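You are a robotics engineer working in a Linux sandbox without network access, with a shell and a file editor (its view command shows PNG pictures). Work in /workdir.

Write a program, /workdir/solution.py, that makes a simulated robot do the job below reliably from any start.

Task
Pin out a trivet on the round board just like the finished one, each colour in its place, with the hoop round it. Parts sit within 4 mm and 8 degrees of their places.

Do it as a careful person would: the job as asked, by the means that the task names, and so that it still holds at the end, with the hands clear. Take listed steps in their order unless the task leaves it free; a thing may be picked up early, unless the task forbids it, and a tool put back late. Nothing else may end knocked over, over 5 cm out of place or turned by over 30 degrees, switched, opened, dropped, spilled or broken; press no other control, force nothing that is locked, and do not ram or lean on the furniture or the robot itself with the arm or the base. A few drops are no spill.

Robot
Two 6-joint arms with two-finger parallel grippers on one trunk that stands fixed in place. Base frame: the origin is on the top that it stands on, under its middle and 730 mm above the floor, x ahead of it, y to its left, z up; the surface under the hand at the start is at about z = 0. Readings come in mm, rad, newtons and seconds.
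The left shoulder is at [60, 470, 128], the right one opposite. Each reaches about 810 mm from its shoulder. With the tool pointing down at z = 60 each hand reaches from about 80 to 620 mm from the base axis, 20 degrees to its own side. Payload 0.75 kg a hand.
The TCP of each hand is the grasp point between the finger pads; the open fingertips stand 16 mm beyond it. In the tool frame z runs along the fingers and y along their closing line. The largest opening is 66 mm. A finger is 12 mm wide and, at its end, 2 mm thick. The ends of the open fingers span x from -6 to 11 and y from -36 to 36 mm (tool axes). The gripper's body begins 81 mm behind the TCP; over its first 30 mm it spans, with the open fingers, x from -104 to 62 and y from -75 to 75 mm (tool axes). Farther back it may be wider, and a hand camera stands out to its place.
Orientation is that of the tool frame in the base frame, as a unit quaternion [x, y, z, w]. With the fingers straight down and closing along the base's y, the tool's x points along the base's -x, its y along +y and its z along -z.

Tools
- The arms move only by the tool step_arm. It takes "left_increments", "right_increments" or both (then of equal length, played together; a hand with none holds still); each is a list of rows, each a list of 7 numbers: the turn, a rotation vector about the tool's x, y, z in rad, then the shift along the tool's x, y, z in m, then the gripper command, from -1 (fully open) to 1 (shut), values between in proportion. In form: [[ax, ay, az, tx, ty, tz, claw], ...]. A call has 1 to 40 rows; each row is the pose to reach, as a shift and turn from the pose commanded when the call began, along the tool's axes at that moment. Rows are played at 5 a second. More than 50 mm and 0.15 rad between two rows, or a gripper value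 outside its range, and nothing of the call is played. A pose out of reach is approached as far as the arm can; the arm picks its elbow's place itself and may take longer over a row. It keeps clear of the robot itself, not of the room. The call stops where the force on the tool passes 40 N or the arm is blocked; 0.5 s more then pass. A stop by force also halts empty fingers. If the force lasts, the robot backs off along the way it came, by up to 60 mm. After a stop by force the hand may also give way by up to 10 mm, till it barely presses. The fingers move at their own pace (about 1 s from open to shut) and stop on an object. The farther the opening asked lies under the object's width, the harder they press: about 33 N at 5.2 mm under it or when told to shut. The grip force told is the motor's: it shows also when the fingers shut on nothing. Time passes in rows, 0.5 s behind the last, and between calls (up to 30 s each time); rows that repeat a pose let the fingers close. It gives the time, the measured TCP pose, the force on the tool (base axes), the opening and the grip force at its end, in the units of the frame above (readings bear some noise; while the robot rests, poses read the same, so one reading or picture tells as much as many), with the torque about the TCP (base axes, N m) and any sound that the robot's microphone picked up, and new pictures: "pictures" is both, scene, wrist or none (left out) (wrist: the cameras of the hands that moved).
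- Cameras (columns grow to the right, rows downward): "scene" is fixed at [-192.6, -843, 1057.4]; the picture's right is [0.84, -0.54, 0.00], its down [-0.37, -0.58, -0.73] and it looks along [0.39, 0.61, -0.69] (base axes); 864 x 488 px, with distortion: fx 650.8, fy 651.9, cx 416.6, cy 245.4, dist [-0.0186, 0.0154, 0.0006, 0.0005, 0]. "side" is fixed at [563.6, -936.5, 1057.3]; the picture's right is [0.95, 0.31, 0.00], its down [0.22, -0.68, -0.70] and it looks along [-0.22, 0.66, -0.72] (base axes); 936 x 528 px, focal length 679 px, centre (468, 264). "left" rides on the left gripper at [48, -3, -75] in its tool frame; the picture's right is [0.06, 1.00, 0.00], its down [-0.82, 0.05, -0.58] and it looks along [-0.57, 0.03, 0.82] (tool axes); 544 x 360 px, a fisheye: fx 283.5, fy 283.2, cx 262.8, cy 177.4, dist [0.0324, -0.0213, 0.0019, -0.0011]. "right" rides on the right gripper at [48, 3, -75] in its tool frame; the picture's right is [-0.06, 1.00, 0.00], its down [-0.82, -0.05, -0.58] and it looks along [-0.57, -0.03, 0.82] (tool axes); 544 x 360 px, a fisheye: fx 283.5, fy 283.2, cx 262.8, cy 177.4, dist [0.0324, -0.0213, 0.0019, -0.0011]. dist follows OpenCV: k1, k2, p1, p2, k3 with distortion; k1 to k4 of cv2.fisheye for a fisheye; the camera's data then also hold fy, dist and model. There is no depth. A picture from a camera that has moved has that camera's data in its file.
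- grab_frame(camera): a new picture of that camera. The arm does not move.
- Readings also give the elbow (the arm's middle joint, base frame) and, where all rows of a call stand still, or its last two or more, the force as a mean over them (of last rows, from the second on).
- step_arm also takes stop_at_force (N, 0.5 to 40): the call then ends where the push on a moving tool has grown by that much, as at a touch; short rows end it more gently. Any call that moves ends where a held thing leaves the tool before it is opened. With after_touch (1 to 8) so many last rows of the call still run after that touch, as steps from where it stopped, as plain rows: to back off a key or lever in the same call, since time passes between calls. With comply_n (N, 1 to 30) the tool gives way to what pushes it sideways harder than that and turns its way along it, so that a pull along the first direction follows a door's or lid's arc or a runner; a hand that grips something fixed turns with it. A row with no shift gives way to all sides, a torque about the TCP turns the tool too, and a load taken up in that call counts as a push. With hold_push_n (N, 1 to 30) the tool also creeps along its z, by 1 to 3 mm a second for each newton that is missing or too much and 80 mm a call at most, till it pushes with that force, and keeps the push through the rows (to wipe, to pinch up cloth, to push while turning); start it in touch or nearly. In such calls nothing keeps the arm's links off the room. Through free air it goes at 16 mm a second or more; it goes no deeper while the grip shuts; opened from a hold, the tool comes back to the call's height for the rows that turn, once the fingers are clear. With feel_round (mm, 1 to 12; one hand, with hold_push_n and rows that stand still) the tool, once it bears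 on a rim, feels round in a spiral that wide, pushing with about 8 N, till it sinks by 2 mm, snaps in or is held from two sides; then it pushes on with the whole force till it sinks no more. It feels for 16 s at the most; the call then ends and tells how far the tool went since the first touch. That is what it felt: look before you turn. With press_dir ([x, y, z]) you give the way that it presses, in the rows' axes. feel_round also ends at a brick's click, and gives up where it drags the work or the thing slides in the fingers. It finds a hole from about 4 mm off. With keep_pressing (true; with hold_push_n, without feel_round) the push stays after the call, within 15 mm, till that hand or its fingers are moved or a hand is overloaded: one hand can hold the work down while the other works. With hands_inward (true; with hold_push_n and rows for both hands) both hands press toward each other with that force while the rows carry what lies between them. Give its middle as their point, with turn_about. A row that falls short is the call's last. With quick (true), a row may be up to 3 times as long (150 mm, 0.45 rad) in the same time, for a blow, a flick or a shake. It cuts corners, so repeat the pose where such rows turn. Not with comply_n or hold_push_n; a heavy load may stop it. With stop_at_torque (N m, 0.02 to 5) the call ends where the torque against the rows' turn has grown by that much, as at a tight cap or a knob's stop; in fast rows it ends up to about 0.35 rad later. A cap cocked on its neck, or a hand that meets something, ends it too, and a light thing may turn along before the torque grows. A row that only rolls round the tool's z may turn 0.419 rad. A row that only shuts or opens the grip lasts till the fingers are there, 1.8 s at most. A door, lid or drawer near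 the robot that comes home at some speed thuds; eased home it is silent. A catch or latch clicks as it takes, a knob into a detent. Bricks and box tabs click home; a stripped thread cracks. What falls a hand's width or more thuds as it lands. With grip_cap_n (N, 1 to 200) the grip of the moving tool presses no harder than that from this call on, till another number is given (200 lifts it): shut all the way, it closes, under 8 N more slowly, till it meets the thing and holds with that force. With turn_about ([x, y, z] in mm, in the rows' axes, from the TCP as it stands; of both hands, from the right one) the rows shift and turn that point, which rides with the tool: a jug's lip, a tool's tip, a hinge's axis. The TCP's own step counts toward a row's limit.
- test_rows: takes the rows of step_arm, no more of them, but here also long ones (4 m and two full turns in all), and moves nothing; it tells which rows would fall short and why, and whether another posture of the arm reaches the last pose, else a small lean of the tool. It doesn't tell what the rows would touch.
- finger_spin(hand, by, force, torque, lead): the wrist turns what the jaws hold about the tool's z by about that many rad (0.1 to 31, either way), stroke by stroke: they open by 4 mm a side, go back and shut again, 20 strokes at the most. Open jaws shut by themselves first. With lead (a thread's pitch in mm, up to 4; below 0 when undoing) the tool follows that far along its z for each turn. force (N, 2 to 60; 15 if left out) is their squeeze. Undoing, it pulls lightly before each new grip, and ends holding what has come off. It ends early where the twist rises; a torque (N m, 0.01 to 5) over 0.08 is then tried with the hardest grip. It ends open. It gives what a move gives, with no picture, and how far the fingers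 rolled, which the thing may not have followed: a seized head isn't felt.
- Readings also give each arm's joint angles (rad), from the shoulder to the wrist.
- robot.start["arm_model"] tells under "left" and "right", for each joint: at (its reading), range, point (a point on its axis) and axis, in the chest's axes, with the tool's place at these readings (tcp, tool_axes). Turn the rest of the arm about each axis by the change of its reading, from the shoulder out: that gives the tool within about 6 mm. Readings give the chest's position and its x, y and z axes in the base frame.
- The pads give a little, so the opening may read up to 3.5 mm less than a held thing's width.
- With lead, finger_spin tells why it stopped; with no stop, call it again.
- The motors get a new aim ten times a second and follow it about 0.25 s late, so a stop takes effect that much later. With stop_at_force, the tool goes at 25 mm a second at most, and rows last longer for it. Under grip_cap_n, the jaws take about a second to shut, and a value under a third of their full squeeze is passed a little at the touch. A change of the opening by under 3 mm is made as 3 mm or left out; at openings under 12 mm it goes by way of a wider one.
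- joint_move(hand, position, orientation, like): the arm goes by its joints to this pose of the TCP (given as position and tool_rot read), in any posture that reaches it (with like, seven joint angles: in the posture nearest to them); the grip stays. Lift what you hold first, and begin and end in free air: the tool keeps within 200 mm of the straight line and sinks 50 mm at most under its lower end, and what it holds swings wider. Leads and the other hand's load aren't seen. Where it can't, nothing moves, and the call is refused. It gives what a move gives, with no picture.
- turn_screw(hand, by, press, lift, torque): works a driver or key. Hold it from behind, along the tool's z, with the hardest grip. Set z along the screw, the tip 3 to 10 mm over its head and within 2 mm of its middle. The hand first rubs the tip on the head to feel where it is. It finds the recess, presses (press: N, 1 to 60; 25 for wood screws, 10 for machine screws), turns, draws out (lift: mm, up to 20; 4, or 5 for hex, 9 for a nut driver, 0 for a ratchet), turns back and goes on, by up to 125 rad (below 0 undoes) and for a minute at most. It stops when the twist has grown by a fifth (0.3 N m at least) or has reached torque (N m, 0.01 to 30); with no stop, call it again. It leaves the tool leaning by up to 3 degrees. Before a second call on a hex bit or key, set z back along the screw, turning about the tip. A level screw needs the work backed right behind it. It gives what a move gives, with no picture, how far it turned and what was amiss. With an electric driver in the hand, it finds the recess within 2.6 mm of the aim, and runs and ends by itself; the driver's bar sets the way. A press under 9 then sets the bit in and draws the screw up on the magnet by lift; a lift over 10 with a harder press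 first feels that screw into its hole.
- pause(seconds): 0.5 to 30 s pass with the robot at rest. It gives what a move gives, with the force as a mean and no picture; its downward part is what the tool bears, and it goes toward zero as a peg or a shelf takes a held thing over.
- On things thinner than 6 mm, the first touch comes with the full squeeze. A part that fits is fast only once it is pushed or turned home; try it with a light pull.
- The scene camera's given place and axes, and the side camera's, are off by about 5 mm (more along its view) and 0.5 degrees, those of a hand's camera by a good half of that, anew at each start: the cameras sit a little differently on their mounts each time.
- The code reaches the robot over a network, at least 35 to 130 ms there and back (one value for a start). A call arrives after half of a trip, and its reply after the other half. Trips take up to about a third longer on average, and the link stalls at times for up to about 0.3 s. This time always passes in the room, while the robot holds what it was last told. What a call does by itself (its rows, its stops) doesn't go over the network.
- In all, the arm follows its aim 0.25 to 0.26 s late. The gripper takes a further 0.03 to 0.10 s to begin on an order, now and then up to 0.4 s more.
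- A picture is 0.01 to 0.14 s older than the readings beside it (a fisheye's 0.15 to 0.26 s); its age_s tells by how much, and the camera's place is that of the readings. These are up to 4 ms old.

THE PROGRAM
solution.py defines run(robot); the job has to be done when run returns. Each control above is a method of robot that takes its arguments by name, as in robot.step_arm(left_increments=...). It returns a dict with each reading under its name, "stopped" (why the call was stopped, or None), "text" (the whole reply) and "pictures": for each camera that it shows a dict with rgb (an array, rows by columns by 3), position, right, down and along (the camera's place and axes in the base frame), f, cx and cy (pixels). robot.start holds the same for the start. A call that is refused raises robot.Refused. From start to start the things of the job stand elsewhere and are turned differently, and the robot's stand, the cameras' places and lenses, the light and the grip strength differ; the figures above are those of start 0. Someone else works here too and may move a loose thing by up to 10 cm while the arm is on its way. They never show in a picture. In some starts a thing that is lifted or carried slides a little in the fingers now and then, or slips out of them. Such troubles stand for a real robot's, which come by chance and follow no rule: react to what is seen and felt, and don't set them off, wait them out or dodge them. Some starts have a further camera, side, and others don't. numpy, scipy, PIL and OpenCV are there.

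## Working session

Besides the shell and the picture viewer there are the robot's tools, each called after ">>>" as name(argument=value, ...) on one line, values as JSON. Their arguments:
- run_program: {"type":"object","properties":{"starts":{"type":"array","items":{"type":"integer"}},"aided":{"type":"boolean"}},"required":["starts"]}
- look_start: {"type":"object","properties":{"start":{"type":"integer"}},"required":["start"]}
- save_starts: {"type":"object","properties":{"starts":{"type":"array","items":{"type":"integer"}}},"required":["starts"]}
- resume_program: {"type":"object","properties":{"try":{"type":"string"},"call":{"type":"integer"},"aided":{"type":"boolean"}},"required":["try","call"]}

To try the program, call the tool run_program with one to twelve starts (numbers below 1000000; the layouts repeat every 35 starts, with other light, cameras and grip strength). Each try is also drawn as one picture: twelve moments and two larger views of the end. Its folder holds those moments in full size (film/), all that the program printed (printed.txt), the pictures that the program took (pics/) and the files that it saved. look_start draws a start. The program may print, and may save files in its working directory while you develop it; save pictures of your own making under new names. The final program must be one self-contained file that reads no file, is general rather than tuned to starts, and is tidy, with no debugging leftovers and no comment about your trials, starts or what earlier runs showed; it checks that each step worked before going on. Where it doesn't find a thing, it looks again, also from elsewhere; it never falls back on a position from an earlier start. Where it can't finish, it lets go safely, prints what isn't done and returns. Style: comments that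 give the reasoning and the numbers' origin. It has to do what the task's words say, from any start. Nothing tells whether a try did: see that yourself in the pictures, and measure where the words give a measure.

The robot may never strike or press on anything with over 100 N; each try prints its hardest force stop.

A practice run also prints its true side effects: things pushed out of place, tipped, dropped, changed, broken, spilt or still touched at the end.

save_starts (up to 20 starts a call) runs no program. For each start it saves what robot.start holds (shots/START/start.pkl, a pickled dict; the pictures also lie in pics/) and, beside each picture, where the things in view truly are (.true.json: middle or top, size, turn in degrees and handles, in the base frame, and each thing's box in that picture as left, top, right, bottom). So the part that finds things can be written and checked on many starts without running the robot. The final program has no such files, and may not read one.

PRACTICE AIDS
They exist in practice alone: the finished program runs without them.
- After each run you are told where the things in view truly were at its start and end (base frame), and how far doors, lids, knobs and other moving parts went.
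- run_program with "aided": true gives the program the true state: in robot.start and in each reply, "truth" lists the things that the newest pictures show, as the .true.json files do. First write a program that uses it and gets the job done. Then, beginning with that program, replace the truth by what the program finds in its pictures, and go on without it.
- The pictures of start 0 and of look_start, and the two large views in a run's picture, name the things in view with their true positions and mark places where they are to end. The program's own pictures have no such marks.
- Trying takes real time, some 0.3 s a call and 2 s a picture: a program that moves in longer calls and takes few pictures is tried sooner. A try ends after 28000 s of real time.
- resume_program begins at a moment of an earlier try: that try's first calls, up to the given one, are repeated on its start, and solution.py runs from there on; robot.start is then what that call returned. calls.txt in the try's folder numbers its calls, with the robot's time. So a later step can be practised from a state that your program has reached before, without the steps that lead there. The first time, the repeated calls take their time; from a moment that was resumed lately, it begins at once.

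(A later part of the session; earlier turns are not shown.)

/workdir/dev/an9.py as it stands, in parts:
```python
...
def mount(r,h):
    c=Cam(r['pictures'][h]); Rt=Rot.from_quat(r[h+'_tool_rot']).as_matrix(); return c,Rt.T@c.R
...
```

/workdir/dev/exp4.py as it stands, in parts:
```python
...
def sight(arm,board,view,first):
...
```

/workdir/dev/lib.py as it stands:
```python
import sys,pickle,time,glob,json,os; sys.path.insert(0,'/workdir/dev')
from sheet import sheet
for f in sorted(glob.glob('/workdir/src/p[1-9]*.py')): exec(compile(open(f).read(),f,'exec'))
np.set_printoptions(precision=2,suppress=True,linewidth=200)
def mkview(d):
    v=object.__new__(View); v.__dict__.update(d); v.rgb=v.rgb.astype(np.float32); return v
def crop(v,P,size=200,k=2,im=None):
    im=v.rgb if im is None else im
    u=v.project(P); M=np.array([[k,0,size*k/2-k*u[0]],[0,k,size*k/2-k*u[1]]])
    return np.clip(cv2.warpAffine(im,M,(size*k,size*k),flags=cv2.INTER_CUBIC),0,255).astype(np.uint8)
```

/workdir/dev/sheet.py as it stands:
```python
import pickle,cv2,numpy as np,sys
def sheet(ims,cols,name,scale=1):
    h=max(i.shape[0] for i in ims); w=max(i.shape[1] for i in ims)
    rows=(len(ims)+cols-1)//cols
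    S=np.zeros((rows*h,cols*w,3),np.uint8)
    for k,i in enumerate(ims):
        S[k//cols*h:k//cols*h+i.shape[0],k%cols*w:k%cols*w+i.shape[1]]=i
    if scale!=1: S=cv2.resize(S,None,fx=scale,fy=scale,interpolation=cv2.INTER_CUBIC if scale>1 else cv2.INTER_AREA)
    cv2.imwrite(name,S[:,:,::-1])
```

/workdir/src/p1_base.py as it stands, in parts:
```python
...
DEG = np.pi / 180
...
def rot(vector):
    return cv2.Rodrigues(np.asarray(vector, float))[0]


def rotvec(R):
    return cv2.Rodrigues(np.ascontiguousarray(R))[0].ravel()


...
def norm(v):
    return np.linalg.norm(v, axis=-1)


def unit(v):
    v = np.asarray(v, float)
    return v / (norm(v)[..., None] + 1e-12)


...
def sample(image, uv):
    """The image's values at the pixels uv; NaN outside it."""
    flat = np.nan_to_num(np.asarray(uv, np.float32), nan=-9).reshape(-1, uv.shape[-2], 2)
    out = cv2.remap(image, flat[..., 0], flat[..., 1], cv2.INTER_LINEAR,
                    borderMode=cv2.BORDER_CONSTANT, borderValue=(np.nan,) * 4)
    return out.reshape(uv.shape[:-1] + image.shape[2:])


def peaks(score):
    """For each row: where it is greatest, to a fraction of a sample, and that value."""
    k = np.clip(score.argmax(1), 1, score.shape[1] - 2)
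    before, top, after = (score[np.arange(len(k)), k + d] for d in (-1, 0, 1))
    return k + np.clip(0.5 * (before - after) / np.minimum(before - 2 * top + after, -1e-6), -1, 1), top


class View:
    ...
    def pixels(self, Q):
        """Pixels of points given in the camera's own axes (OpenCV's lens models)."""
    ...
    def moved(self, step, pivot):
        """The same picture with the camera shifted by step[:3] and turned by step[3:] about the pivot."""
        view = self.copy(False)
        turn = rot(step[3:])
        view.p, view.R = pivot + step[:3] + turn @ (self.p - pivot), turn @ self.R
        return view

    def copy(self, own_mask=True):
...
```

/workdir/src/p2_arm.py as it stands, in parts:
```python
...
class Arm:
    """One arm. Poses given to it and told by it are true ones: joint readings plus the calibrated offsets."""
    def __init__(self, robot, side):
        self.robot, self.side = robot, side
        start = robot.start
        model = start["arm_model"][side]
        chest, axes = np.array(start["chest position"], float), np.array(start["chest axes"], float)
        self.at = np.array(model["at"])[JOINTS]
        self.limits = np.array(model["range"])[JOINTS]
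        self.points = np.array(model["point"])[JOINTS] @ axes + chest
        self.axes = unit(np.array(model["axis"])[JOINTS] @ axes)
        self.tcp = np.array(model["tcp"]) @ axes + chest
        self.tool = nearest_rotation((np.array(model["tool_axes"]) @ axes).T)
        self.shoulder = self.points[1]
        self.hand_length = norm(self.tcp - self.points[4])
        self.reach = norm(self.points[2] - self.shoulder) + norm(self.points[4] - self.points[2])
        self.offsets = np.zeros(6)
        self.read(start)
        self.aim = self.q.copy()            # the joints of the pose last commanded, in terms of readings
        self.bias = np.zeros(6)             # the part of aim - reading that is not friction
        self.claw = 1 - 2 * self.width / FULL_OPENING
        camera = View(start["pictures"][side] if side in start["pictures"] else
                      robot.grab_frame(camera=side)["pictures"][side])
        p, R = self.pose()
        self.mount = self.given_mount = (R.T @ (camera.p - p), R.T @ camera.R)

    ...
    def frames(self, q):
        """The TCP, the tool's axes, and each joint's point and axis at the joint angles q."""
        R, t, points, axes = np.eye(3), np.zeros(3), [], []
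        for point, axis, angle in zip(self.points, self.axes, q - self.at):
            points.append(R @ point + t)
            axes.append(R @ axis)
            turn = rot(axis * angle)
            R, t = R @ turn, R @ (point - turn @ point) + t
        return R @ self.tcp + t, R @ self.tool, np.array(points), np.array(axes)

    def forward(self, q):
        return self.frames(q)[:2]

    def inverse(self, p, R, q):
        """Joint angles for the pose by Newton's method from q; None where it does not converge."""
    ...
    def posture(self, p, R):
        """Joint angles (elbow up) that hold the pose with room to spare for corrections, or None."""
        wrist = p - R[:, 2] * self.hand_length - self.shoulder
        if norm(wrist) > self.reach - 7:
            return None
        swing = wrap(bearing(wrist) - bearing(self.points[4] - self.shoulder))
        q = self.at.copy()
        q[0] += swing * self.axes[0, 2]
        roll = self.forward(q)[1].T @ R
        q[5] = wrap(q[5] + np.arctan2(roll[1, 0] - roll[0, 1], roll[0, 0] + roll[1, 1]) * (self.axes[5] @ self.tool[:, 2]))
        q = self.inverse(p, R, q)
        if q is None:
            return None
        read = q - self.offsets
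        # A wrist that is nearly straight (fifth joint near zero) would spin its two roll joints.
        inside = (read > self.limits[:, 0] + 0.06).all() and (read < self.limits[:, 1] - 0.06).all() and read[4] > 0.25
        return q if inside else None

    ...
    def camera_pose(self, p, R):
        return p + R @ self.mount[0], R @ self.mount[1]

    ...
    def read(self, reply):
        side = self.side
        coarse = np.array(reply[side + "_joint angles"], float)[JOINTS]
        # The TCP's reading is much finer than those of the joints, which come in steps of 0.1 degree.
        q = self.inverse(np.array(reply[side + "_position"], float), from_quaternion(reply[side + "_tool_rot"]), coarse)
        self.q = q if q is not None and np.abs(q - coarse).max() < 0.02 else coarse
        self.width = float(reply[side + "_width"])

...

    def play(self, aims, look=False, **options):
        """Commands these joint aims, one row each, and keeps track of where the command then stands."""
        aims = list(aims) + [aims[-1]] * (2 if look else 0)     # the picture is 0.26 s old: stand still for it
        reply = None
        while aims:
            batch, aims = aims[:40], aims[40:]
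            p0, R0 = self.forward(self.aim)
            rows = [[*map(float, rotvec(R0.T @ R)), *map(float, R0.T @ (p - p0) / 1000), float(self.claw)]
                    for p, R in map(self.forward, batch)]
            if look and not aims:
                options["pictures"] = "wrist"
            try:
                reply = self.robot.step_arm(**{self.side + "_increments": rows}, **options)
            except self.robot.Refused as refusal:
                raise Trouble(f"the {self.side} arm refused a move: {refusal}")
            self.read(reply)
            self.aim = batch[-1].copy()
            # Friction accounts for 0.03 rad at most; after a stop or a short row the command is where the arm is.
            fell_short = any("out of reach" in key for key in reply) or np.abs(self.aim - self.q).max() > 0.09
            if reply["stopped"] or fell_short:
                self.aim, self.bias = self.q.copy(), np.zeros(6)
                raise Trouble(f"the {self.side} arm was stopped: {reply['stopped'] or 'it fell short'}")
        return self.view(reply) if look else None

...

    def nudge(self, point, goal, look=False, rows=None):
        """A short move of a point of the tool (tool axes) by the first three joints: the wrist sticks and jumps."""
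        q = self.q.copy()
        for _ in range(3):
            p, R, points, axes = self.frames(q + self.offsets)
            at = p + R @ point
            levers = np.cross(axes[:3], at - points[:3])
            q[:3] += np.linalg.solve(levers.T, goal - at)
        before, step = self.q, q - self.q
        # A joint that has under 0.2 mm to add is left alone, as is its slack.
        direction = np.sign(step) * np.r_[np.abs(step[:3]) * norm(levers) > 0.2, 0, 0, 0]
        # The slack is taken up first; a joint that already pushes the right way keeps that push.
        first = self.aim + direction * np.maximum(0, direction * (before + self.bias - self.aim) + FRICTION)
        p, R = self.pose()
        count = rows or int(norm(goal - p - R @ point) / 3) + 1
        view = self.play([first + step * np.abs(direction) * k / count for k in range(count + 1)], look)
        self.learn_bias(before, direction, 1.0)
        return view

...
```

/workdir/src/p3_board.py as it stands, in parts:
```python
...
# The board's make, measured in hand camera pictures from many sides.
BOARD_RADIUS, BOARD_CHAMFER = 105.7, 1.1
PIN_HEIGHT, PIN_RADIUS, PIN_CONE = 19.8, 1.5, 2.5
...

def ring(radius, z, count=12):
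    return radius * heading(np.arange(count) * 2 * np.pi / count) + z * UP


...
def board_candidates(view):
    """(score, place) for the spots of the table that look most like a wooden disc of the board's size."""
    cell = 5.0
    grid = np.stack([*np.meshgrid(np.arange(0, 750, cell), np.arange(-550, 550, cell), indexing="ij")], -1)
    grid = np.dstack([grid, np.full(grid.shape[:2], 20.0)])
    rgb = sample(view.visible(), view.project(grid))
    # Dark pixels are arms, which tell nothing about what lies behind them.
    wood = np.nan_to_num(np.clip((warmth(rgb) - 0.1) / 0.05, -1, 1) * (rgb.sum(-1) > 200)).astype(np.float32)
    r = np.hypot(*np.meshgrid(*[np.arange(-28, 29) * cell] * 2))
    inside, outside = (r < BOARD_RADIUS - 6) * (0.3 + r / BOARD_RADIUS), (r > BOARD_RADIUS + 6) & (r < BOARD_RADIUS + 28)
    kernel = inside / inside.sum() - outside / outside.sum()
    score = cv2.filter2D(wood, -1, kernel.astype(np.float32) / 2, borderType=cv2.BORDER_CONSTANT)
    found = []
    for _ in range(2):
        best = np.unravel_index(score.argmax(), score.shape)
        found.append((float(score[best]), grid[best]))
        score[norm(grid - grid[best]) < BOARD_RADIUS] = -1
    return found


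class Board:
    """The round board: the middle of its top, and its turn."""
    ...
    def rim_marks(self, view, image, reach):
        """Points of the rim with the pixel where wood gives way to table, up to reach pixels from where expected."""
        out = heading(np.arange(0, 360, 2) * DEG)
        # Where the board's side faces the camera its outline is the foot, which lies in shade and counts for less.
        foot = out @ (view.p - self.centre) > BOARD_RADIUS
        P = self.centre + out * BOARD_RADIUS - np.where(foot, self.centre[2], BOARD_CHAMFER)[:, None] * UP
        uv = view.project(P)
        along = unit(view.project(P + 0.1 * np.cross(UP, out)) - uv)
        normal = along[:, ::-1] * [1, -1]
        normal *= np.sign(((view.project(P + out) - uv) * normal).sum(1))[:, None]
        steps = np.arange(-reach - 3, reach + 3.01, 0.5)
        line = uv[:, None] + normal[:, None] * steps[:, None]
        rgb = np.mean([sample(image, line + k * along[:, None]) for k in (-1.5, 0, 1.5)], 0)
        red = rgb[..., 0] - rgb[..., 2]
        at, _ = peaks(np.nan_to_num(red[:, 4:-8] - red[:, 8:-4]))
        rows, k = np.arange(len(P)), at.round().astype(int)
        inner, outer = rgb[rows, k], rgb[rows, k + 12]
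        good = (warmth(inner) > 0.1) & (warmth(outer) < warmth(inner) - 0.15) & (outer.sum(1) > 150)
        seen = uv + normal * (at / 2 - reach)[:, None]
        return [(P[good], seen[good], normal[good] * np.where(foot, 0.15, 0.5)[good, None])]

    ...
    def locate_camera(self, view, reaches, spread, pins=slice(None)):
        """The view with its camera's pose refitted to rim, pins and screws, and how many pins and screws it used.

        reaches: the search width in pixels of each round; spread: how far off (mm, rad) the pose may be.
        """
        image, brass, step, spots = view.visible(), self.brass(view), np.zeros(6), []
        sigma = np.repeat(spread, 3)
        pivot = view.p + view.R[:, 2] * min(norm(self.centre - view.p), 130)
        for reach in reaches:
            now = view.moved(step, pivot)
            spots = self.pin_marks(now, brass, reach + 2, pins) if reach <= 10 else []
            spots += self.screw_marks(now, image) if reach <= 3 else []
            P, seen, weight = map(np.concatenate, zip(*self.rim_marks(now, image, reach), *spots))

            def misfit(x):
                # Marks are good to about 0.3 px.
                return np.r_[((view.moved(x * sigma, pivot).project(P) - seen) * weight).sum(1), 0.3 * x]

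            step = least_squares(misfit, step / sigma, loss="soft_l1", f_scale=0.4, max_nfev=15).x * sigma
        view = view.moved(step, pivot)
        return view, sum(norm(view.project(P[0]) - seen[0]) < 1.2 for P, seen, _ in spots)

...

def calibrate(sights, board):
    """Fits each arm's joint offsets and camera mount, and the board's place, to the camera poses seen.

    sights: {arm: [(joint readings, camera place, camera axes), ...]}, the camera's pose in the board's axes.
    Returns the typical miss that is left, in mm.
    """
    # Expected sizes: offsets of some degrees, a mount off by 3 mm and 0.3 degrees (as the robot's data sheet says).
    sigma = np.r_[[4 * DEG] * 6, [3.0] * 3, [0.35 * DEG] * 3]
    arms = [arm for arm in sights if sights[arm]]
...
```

```bash
cd /workdir; python - <<'E'
s=open('src/p2_arm.py').read()
s=s.replace("        self.offsets = np.zeros(6)\n","        self.offsets, self.shift = np.zeros(6), np.zeros(3)     # of the joints and of the arm's foot\n")
s=s.replace("R, t, points, axes = np.eye(3), np.zeros(3), [], []","R, t, points, axes = np.eye(3), self.shift, [], []")
s=s.replace('''        q = self.inverse(np.array(reply[side + "_position"], float), from_quaternion''','''        q = self.inverse(reply[side + "_position"] + self.shift, from_quaternion''')
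s=s.replace("wrist = p - R[:, 2] * self.hand_length - self.shoulder","wrist = p - R[:, 2] * self.hand_length - self.shoulder - self.shift")
s=s.replace("count = rows or int(norm(goal - p - R @ point) / 3) + 1","count = int(np.clip(norm(goal - p - R @ point) / 1.1, 1, 6))    # about 5 mm a second gives the steadiest way").replace("look=False, rows=None","look=False")
open('src/p2_arm.py','w').write(s)
s=open('src/p3_board.py').read()
s=s.replace("BOARD_RADIUS, BOARD_CHAMFER = 105.7, 1.1","BOARD_RADIUS, BOARD_HEIGHT, BOARD_CHAMFER = 105.7, 18.0, 1.1")
s=s.replace("np.full(grid.shape[:2], 20.0)","np.full(grid.shape[:2], BOARD_HEIGHT)").replace("np.where(foot, self.centre[2], BOARD_CHAMFER)","np.where(foot, BOARD_HEIGHT, BOARD_CHAMFER)")
s=s.replace("pivot = view.p + view.R[:, 2] * min(norm(self.centre - view.p), 130)","pivot = view.p + view.R[:, 2] * PIVOT")
s=s.replace('''            step = least_squares(misfit, step / sigma, loss="soft_l1", f_scale=0.4, max_nfev=15).x * sigma
        view = view.moved(step, pivot)
''','''            fit = least_squares(misfit, step / sigma, loss="soft_l1", f_scale=0.4, max_nfev=15)
            step = fit.x * sigma
        view = view.moved(step, pivot)
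        view.covariance = np.linalg.inv(fit.jac.T @ fit.jac / 0.3 ** 2) * np.outer(sigma, sigma)
''')
s=s.replace("\n\ndef ring(","PIVOT = 100.0       # a camera's pose is varied about a point this far ahead of it, where the fingertips are\n\n\ndef ring(")
s=s[:s.index("def calibrate(")]+'''class Sight:
    """A hand camera's pose in the board's axes, with the joint readings that go with it."""

    def __init__(self, view, board):
        turn = rot([0, 0, board.yaw])
        self.q, self.R = view.q, turn.T @ view.R
        self.pivot = turn.T @ (view.p - board.centre) + self.R[:, 2] * PIVOT
        both = np.kron(np.eye(2), turn)
        # The gears' play adds about 0.3 mm and 1.5 mrad to the doubt that the picture leaves.
        doubt = both.T @ view.covariance @ both + np.diag([0.3] * 3 + [0.0015] * 3) ** 2
        self.weights = np.linalg.cholesky(np.linalg.inv(doubt)).T

    def misfit(self, arm, board):
        turn = rot([0, 0, -board.yaw])
        p, R = arm.camera_pose(*arm.forward(self.q + arm.offsets))
        return self.weights @ np.r_[turn @ (p + R[:, 2] * PIVOT - board.centre) - self.pivot, rotvec(turn @ R @ self.R.T)]


def calibrate(arms, board):
    """Fits the arms' joint offsets, feet and camera mounts, and the board's place, to the arms' sights of it."""
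    # Expected sizes: joints off by some degrees, the foot by some mm, the camera by 3 mm and 0.3 degrees.
    sigma = np.r_[[4 * DEG] * 6, 6, 6, 2, [3.0] * 3, [0.35 * DEG] * 3]
    arms = [arm for arm in arms if arm.sights]

    def misfit(x):
        board.centre, board.yaw = np.r_[x[:2], BOARD_HEIGHT], x[2] / 100
        for arm, own in zip(arms, x[3:].reshape(-1, len(sigma))):
            arm.calibration, (arm.offsets, arm.shift, shift, turn) = own.copy(), np.split(own * sigma, [6, 9, 12])
            arm.mount = (arm.given_mount[0] + shift, rot(turn) @ arm.given_mount[1])
        return np.concatenate([sight.misfit(arm, board) for arm in arms for sight in arm.sights] + [x[3:]])

    start = np.concatenate([board.centre[:2], [board.yaw * 100]] + [arm.calibration for arm in arms])
    misfit(least_squares(misfit, start, loss="soft_l1", f_scale=2.0, max_nfev=12).x)


'''
open('src/p3_board.py','w').write(s)
s=open('src/p2_arm.py').read()
s=s.replace("        self.read(start)\n","        self.sights, self.calibration = [], np.zeros(15)\n        self.read(start)\n")
open('src/p2_arm.py','w').write(s)
E
cat > dev/recal.py <<'E'
exec(open('dev/lib.py').read())
class R: pass
OUT={}
for run in sorted(glob.glob('runs/008_*')):
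    log,notes=pickle.load(open(run+'/log.pkl','rb')); r=R(); r.start=log[0][2]
    c=[n[2] for n in notes if n[1]=='calib'][0]; board=Board(*c['board']); board.centre[2]=18; arms={}
    t=time.time()
    for side,key in(('left','L'),('right','R')):
        a=arms[side]=Arm(r,side); a.offsets,a.mount=c[key]
        for i,tag,kw in notes:
            if tag in('cal','survey') and kw['side']==side:
                v=mkview(kw['view']); v.p,v.R=a.camera_pose(*a.forward(v.q+a.offsets))
                w,n=board.locate_camera(v,(10,5,3,3),(8,1.5*DEG))
                if n>=7: a.sights.append(Sight(w,board))
    calibrate(arms.values(),board)
    V=[]
    for i,tag,kw in notes:
        if 'view' in kw:
            a=arms[kw['side']]; rep=log[i][2]
            if 'left_position' in rep: a.read(rep)
            else: a.read(log[i-1][2])
            v=a.view(rep); d=dict(v.__dict__,rgb=v.rgb.astype(np.uint8),width=a.width)
            V.append(dict(kw,tag=tag,view=d,all=rep.get('truth')))
    OUT[run[9:]]=dict(V=V,board=(board.centre,board.yaw),T0=c['T0'],mount={s:a.mount for s,a in arms.items()})
    print(run,board.centre,f'{board.yaw/DEG:.2f}',*[f'{a.shift} {a.mount[0]} {np.sqrt(np.mean([s.misfit(a,board)**2 for s in a.sights])):.2f}' for a in arms.values()],f'{time.time()-t:.1f}')
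pickle.dump(OUT,open('dev/O.pkl','wb'))
E
python dev/recal.py
cat > dev/t4.py <<'E'
exec(open('dev/lib.py').read())
O=pickle.load(open('dev/O.pkl','rb'))
SEG=[(1,0,.05,.75),(2,3,.25,.75),(3,4,.05,.8)]
def pts(F,w,dt=0):
    o=[]
    for s in(-1,1):
        for a,b,t0,t1 in SEG:
            t=np.linspace(t0,t1,12)[:,None]+dt*(1 if a!=1 else -1)*-s; Q=F[a]*(1-t)+F[b]*t; Q[:,1]=s*(Q[:,1]+w/2); o.append(Q)
    return np.concatenate(o)
def meas(c,Rm,pm,F,w,W):
    uv=c.pixels((pts(F,w)-pm)@Rm); t=unit(c.pixels((pts(F,w,1e-3)-pm)@Rm)-uv); n=np.c_[t[:,1],-t[:,0]]
    s=np.arange(-W-1,W+1.01,.5); f=cv2.GaussianBlur(c.rgb.mean(2),(0,0),.7)
    pr=np.mean([sample(f,uv[:,None]+n[:,None]*s[:,None]+k*t[:,None]) for k in(-1,0,1)],0)
    at,top=peaks(np.nan_to_num(pr[:,4:]-pr[:,:-4])); return uv+n*(at/2-W)[:,None],n,top>20
F=np.array([[19.8,25.7,-40],[9.46,2.19,12.6],[9.46,0,12.6],[-.3,0,12.6],[-19.5,5.33,-40]])+[-1.5,0,2.5]
for k,o in O.items():
    for side in('left','right'):
        pk,Rm=o['mount'][side]; res=[]
        for v in [v for v in o['V'] if v['side']==side and v['tag']=='cal'][:5]:
            c=mkview(v['view']); pm=pk.copy()
            for W in(12,6,3):
                u,n,ok=meas(c,Rm,pm,F,66,W); pm=least_squares(lambda p:(((c.pixels((pts(F,66)-p)@Rm)-u)*n).sum(1))[ok],pm,loss='soft_l1',f_scale=.3).x
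            res.append(pm)
        print(k,side,np.mean(res,0)-pk,np.std(res,0))
E
python dev/t4.py
```

```text
runs/008_start109 [271.7   40.55  18.  ] 0.33 [ 0.26 -1.64 -0.14] [ 47.36  -1.59 -73.69] 2.37 [-1.04  0.1   0.18] [ 48.28   2.51 -76.46] 1.81 2.2
runs/008_start17 [332.8   39.39  18.  ] 0.10 [ 0.92 -1.39  0.08] [ 46.32  -3.88 -74.17] 1.65 [ 0.16 -0.36 -0.13] [ 46.25   2.97 -75.28] 1.27 2.0
runs/008_start20 [277.37  35.81  18.  ] -0.64 [-0.61 -0.34 -0.02] [ 46.72  -2.41 -74.65] 2.61 [-0.45 -0.11  0.05] [ 48.4    3.35 -76.08] 2.08 2.0
runs/008_start7 [284.64  33.29  18.  ] -1.21 [-0.48 -1.18 -0.2 ] [ 46.54  -3.89 -74.14] 1.65 [0.43 1.46 0.04] [ 46.64   3.48 -75.76] 2.05 2.1
start109 left [-2.13  0.29  3.11] [0.01 0.01 0.02]
start109 right [-0.26 -0.28 -4.1 ] [0.04 0.02 0.13]
start17 left [-2.24  1.12 -0.91] [0.01 0.01 0.03]
start17 right [-0.24 -0.    0.93] [0.03 0.01 0.06]
start20 left [ 2.18  3.21 -1.96] [0.   0.01 0.02]
start20 right [-0.08  1.68 -2.88] [0.   0.01 0.03]
start7 left [-0.5   1.01  1.2 ] [0.01 0.01 0.02]
start7 right [-3.15 -1.02  0.56] [0.05 0.03 0.06]
```

```bash
cd /workdir; ls; ls src dev runs; wc -l src/*.py; cat src/p1_base.py
```

```text
dev
pics
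runs
shots
solution.py
src
start0
dev:
D.pkl
O.pkl
V.pkl
a.png
an1.py
an10.py
an2.py
an3.py
an4.py
an5.py
an6.py
an7.py
an8.py
an9.py
b.png
board.py
build.py
c.png
c1.py
c2.py
c3.py
c4.py
cal.pkl
cam.py
d.png
exp1.py
exp2.py
exp3.py
exp4.py
explib.py
explib2.py
kin.py
lib.py
logwrap.py
recal.py
replay.py
sheet.py
t1.py
t2.py
t3.py
t4.py
x_parts.py

runs:
003_start7
004_start0
005_start0
005_start7
006_start0
007_start0
008_start109
008_start17
008_start20
008_start7

src:
p1_base.py
p2_arm.py
p3_board.py
  162 src/p1_base.py
  237 src/p2_arm.py
  198 src/p3_board.py
  597 total
"""Pin out a trivet on the round board like the finished one, and lay the hoop round it.

All lengths are in mm and all angles in rad; places are in the base frame unless a name says otherwise.
"""
import itertools

import cv2
import numpy as np
from scipy.optimize import least_squares, linear_sum_assignment

UP = np.array([0.0, 0.0, 1.0])
DEG = np.pi / 180


class Trouble(Exception):
    """A step did not work out; the message says which."""


# ---------------------------------------------------------------- geometry

def rot(vector):
    return cv2.Rodrigues(np.asarray(vector, float))[0]


def rotvec(R):
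    return cv2.Rodrigues(np.ascontiguousarray(R))[0].ravel()


def nearest_rotation(M):
    u, _, v = np.linalg.svd(M)
    return u @ v


def from_quaternion(q):
    q = np.asarray(q, float)
    return rot(unit(q[:3]) * 2 * np.arctan2(norm(q[:3]), q[3]))


def norm(v):
    return np.linalg.norm(v, axis=-1)


def unit(v):
    v = np.asarray(v, float)
    return v / (norm(v)[..., None] + 1e-12)


def wrap(angle):
    return (angle + np.pi) % (2 * np.pi) - np.pi


def heading(angle):
    return np.stack([np.cos(angle), np.sin(angle), np.zeros_like(angle, float)], -1)


def bearing(v):
    return np.arctan2(v[..., 1], v[..., 0])


def turn_between(a, b):
    """The shortest rotation that takes direction a to direction b."""
    axis = np.cross(a, b)
    return rot(unit(axis) * np.arctan2(norm(axis), np.dot(a, b)))


def pointing(yaw, tilt=0.0, roll=0.0):
    """Tool axes with the fingers down and the camera looking along yaw; tilt swings the fingertips that way."""
    return rot([0, 0, yaw]) @ rot([0, -tilt, 0]) @ rot([roll, 0, 0]) @ np.diag([-1.0, 1.0, -1.0])


# ---------------------------------------------------------------- pictures

def sample(image, uv):
    """The image's values at the pixels uv; NaN outside it."""
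    flat = np.nan_to_num(np.asarray(uv, np.float32), nan=-9).reshape(-1, uv.shape[-2], 2)
    out = cv2.remap(image, flat[..., 0], flat[..., 1], cv2.INTER_LINEAR,
                    borderMode=cv2.BORDER_CONSTANT, borderValue=(np.nan,) * 4)
    return out.reshape(uv.shape[:-1] + image.shape[2:])


def peaks(score):
    """For each row: where it is greatest, to a fraction of a sample, and that value."""
    k = np.clip(score.argmax(1), 1, score.shape[1] - 2)
    before, top, after = (score[np.arange(len(k)), k + d] for d in (-1, 0, 1))
    return k + np.clip(0.5 * (before - after) / np.minimum(before - 2 * top + after, -1e-6), -1, 1), top


class View:
    """One picture with its camera's place p and axes R (columns: right, down, along)."""

    def __init__(self, picture):
        self.rgb = np.asarray(picture["rgb"]).astype(np.float32)
        self.p = np.array(picture["position"], float)
        self.R = nearest_rotation(np.array([picture["right"], picture["down"], picture["along"]], float).T)
        self.f = np.array([picture["f"], picture.get("fy", picture["f"])], float)
        self.c = np.array([picture["cx"], picture["cy"]], float)
        self.fisheye = picture.get("model") == "fisheye"
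        self.k = np.array(picture.get("dist", np.zeros(5)), float)
        self.hidden = np.zeros(self.rgb.shape[:2], np.uint8)

    def pixels(self, Q):
        """Pixels of points given in the camera's own axes (OpenCV's lens models)."""
        k = self.k
        if self.fisheye:
            r = np.hypot(Q[..., 0], Q[..., 1]) + 1e-9
            t = np.arctan2(r, Q[..., 2])
            t2 = np.minimum(t * t, 2.0)     # the polynomial folds back beyond the picture's corners
            bent = t * (1 + t2 * (k[0] + t2 * (k[1] + t2 * (k[2] + t2 * k[3]))))
            return Q[..., :2] * (bent / r)[..., None] * self.f + self.c
        depth = np.maximum(Q[..., 2], 1e-3)
        x, y = Q[..., 0] / depth, Q[..., 1] / depth
        r2 = np.minimum(x * x + y * y, 2.0)
        g = 1 + r2 * (k[0] + r2 * (k[1] + r2 * k[4]))
        return np.stack([x * g + 2 * k[2] * x * y + k[3] * (r2 + 2 * x * x),
                         y * g + k[2] * (r2 + 2 * y * y) + 2 * k[3] * x * y], -1) * self.f + self.c

    def project(self, P):
        return self.pixels((np.asarray(P, float) - self.p) @ self.R)

    def rays(self, uv):
        want = (np.asarray(uv, float) - self.c) / self.f
        m = want.copy()
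        for _ in range(7):
            if self.fisheye:
                t = norm(m)[..., None] + 1e-9
                Q = np.concatenate([m * np.sin(t) / t, np.cos(t)], -1)
            else:
                Q = np.concatenate([m, np.ones_like(m[..., :1])], -1)
            m = m + want - (self.pixels(Q) - self.c) / self.f
        return unit(Q) @ self.R.T

    def at_height(self, uv, z):
        d = self.rays(uv)
        return self.p + d * ((z - self.p[2]) / np.minimum(d[..., 2], -1e-3))[..., None]

    def cover(self, points, margin=2):
        """Marks the convex outline of these points as showing something else than is looked for."""
        hull = cv2.convexHull(np.clip(self.project(points), -3000, 3000).round().astype(np.int32))
        cv2.fillConvexPoly(self.hidden, hull, 1)
        cv2.polylines(self.hidden, [hull], True, 1, 2 * margin)

    def visible(self, blur=0.7):
        """The picture with its grain smoothed and NaN where it is hidden."""
        image = cv2.GaussianBlur(self.rgb, (0, 0), blur)
        image[self.hidden > 0] = np.nan
        return image

    def moved(self, step, pivot):
        """The same picture with the camera shifted by step[:3] and turned by step[3:] about the pivot."""
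        view = self.copy(False)
        turn = rot(step[3:])
        view.p, view.R = pivot + step[:3] + turn @ (self.p - pivot), turn @ self.R
        return view

    def copy(self, own_mask=True):
        view = object.__new__(View)
        view.__dict__.update(self.__dict__)
        if own_mask:
            view.hidden = self.hidden.copy()
        return view
```

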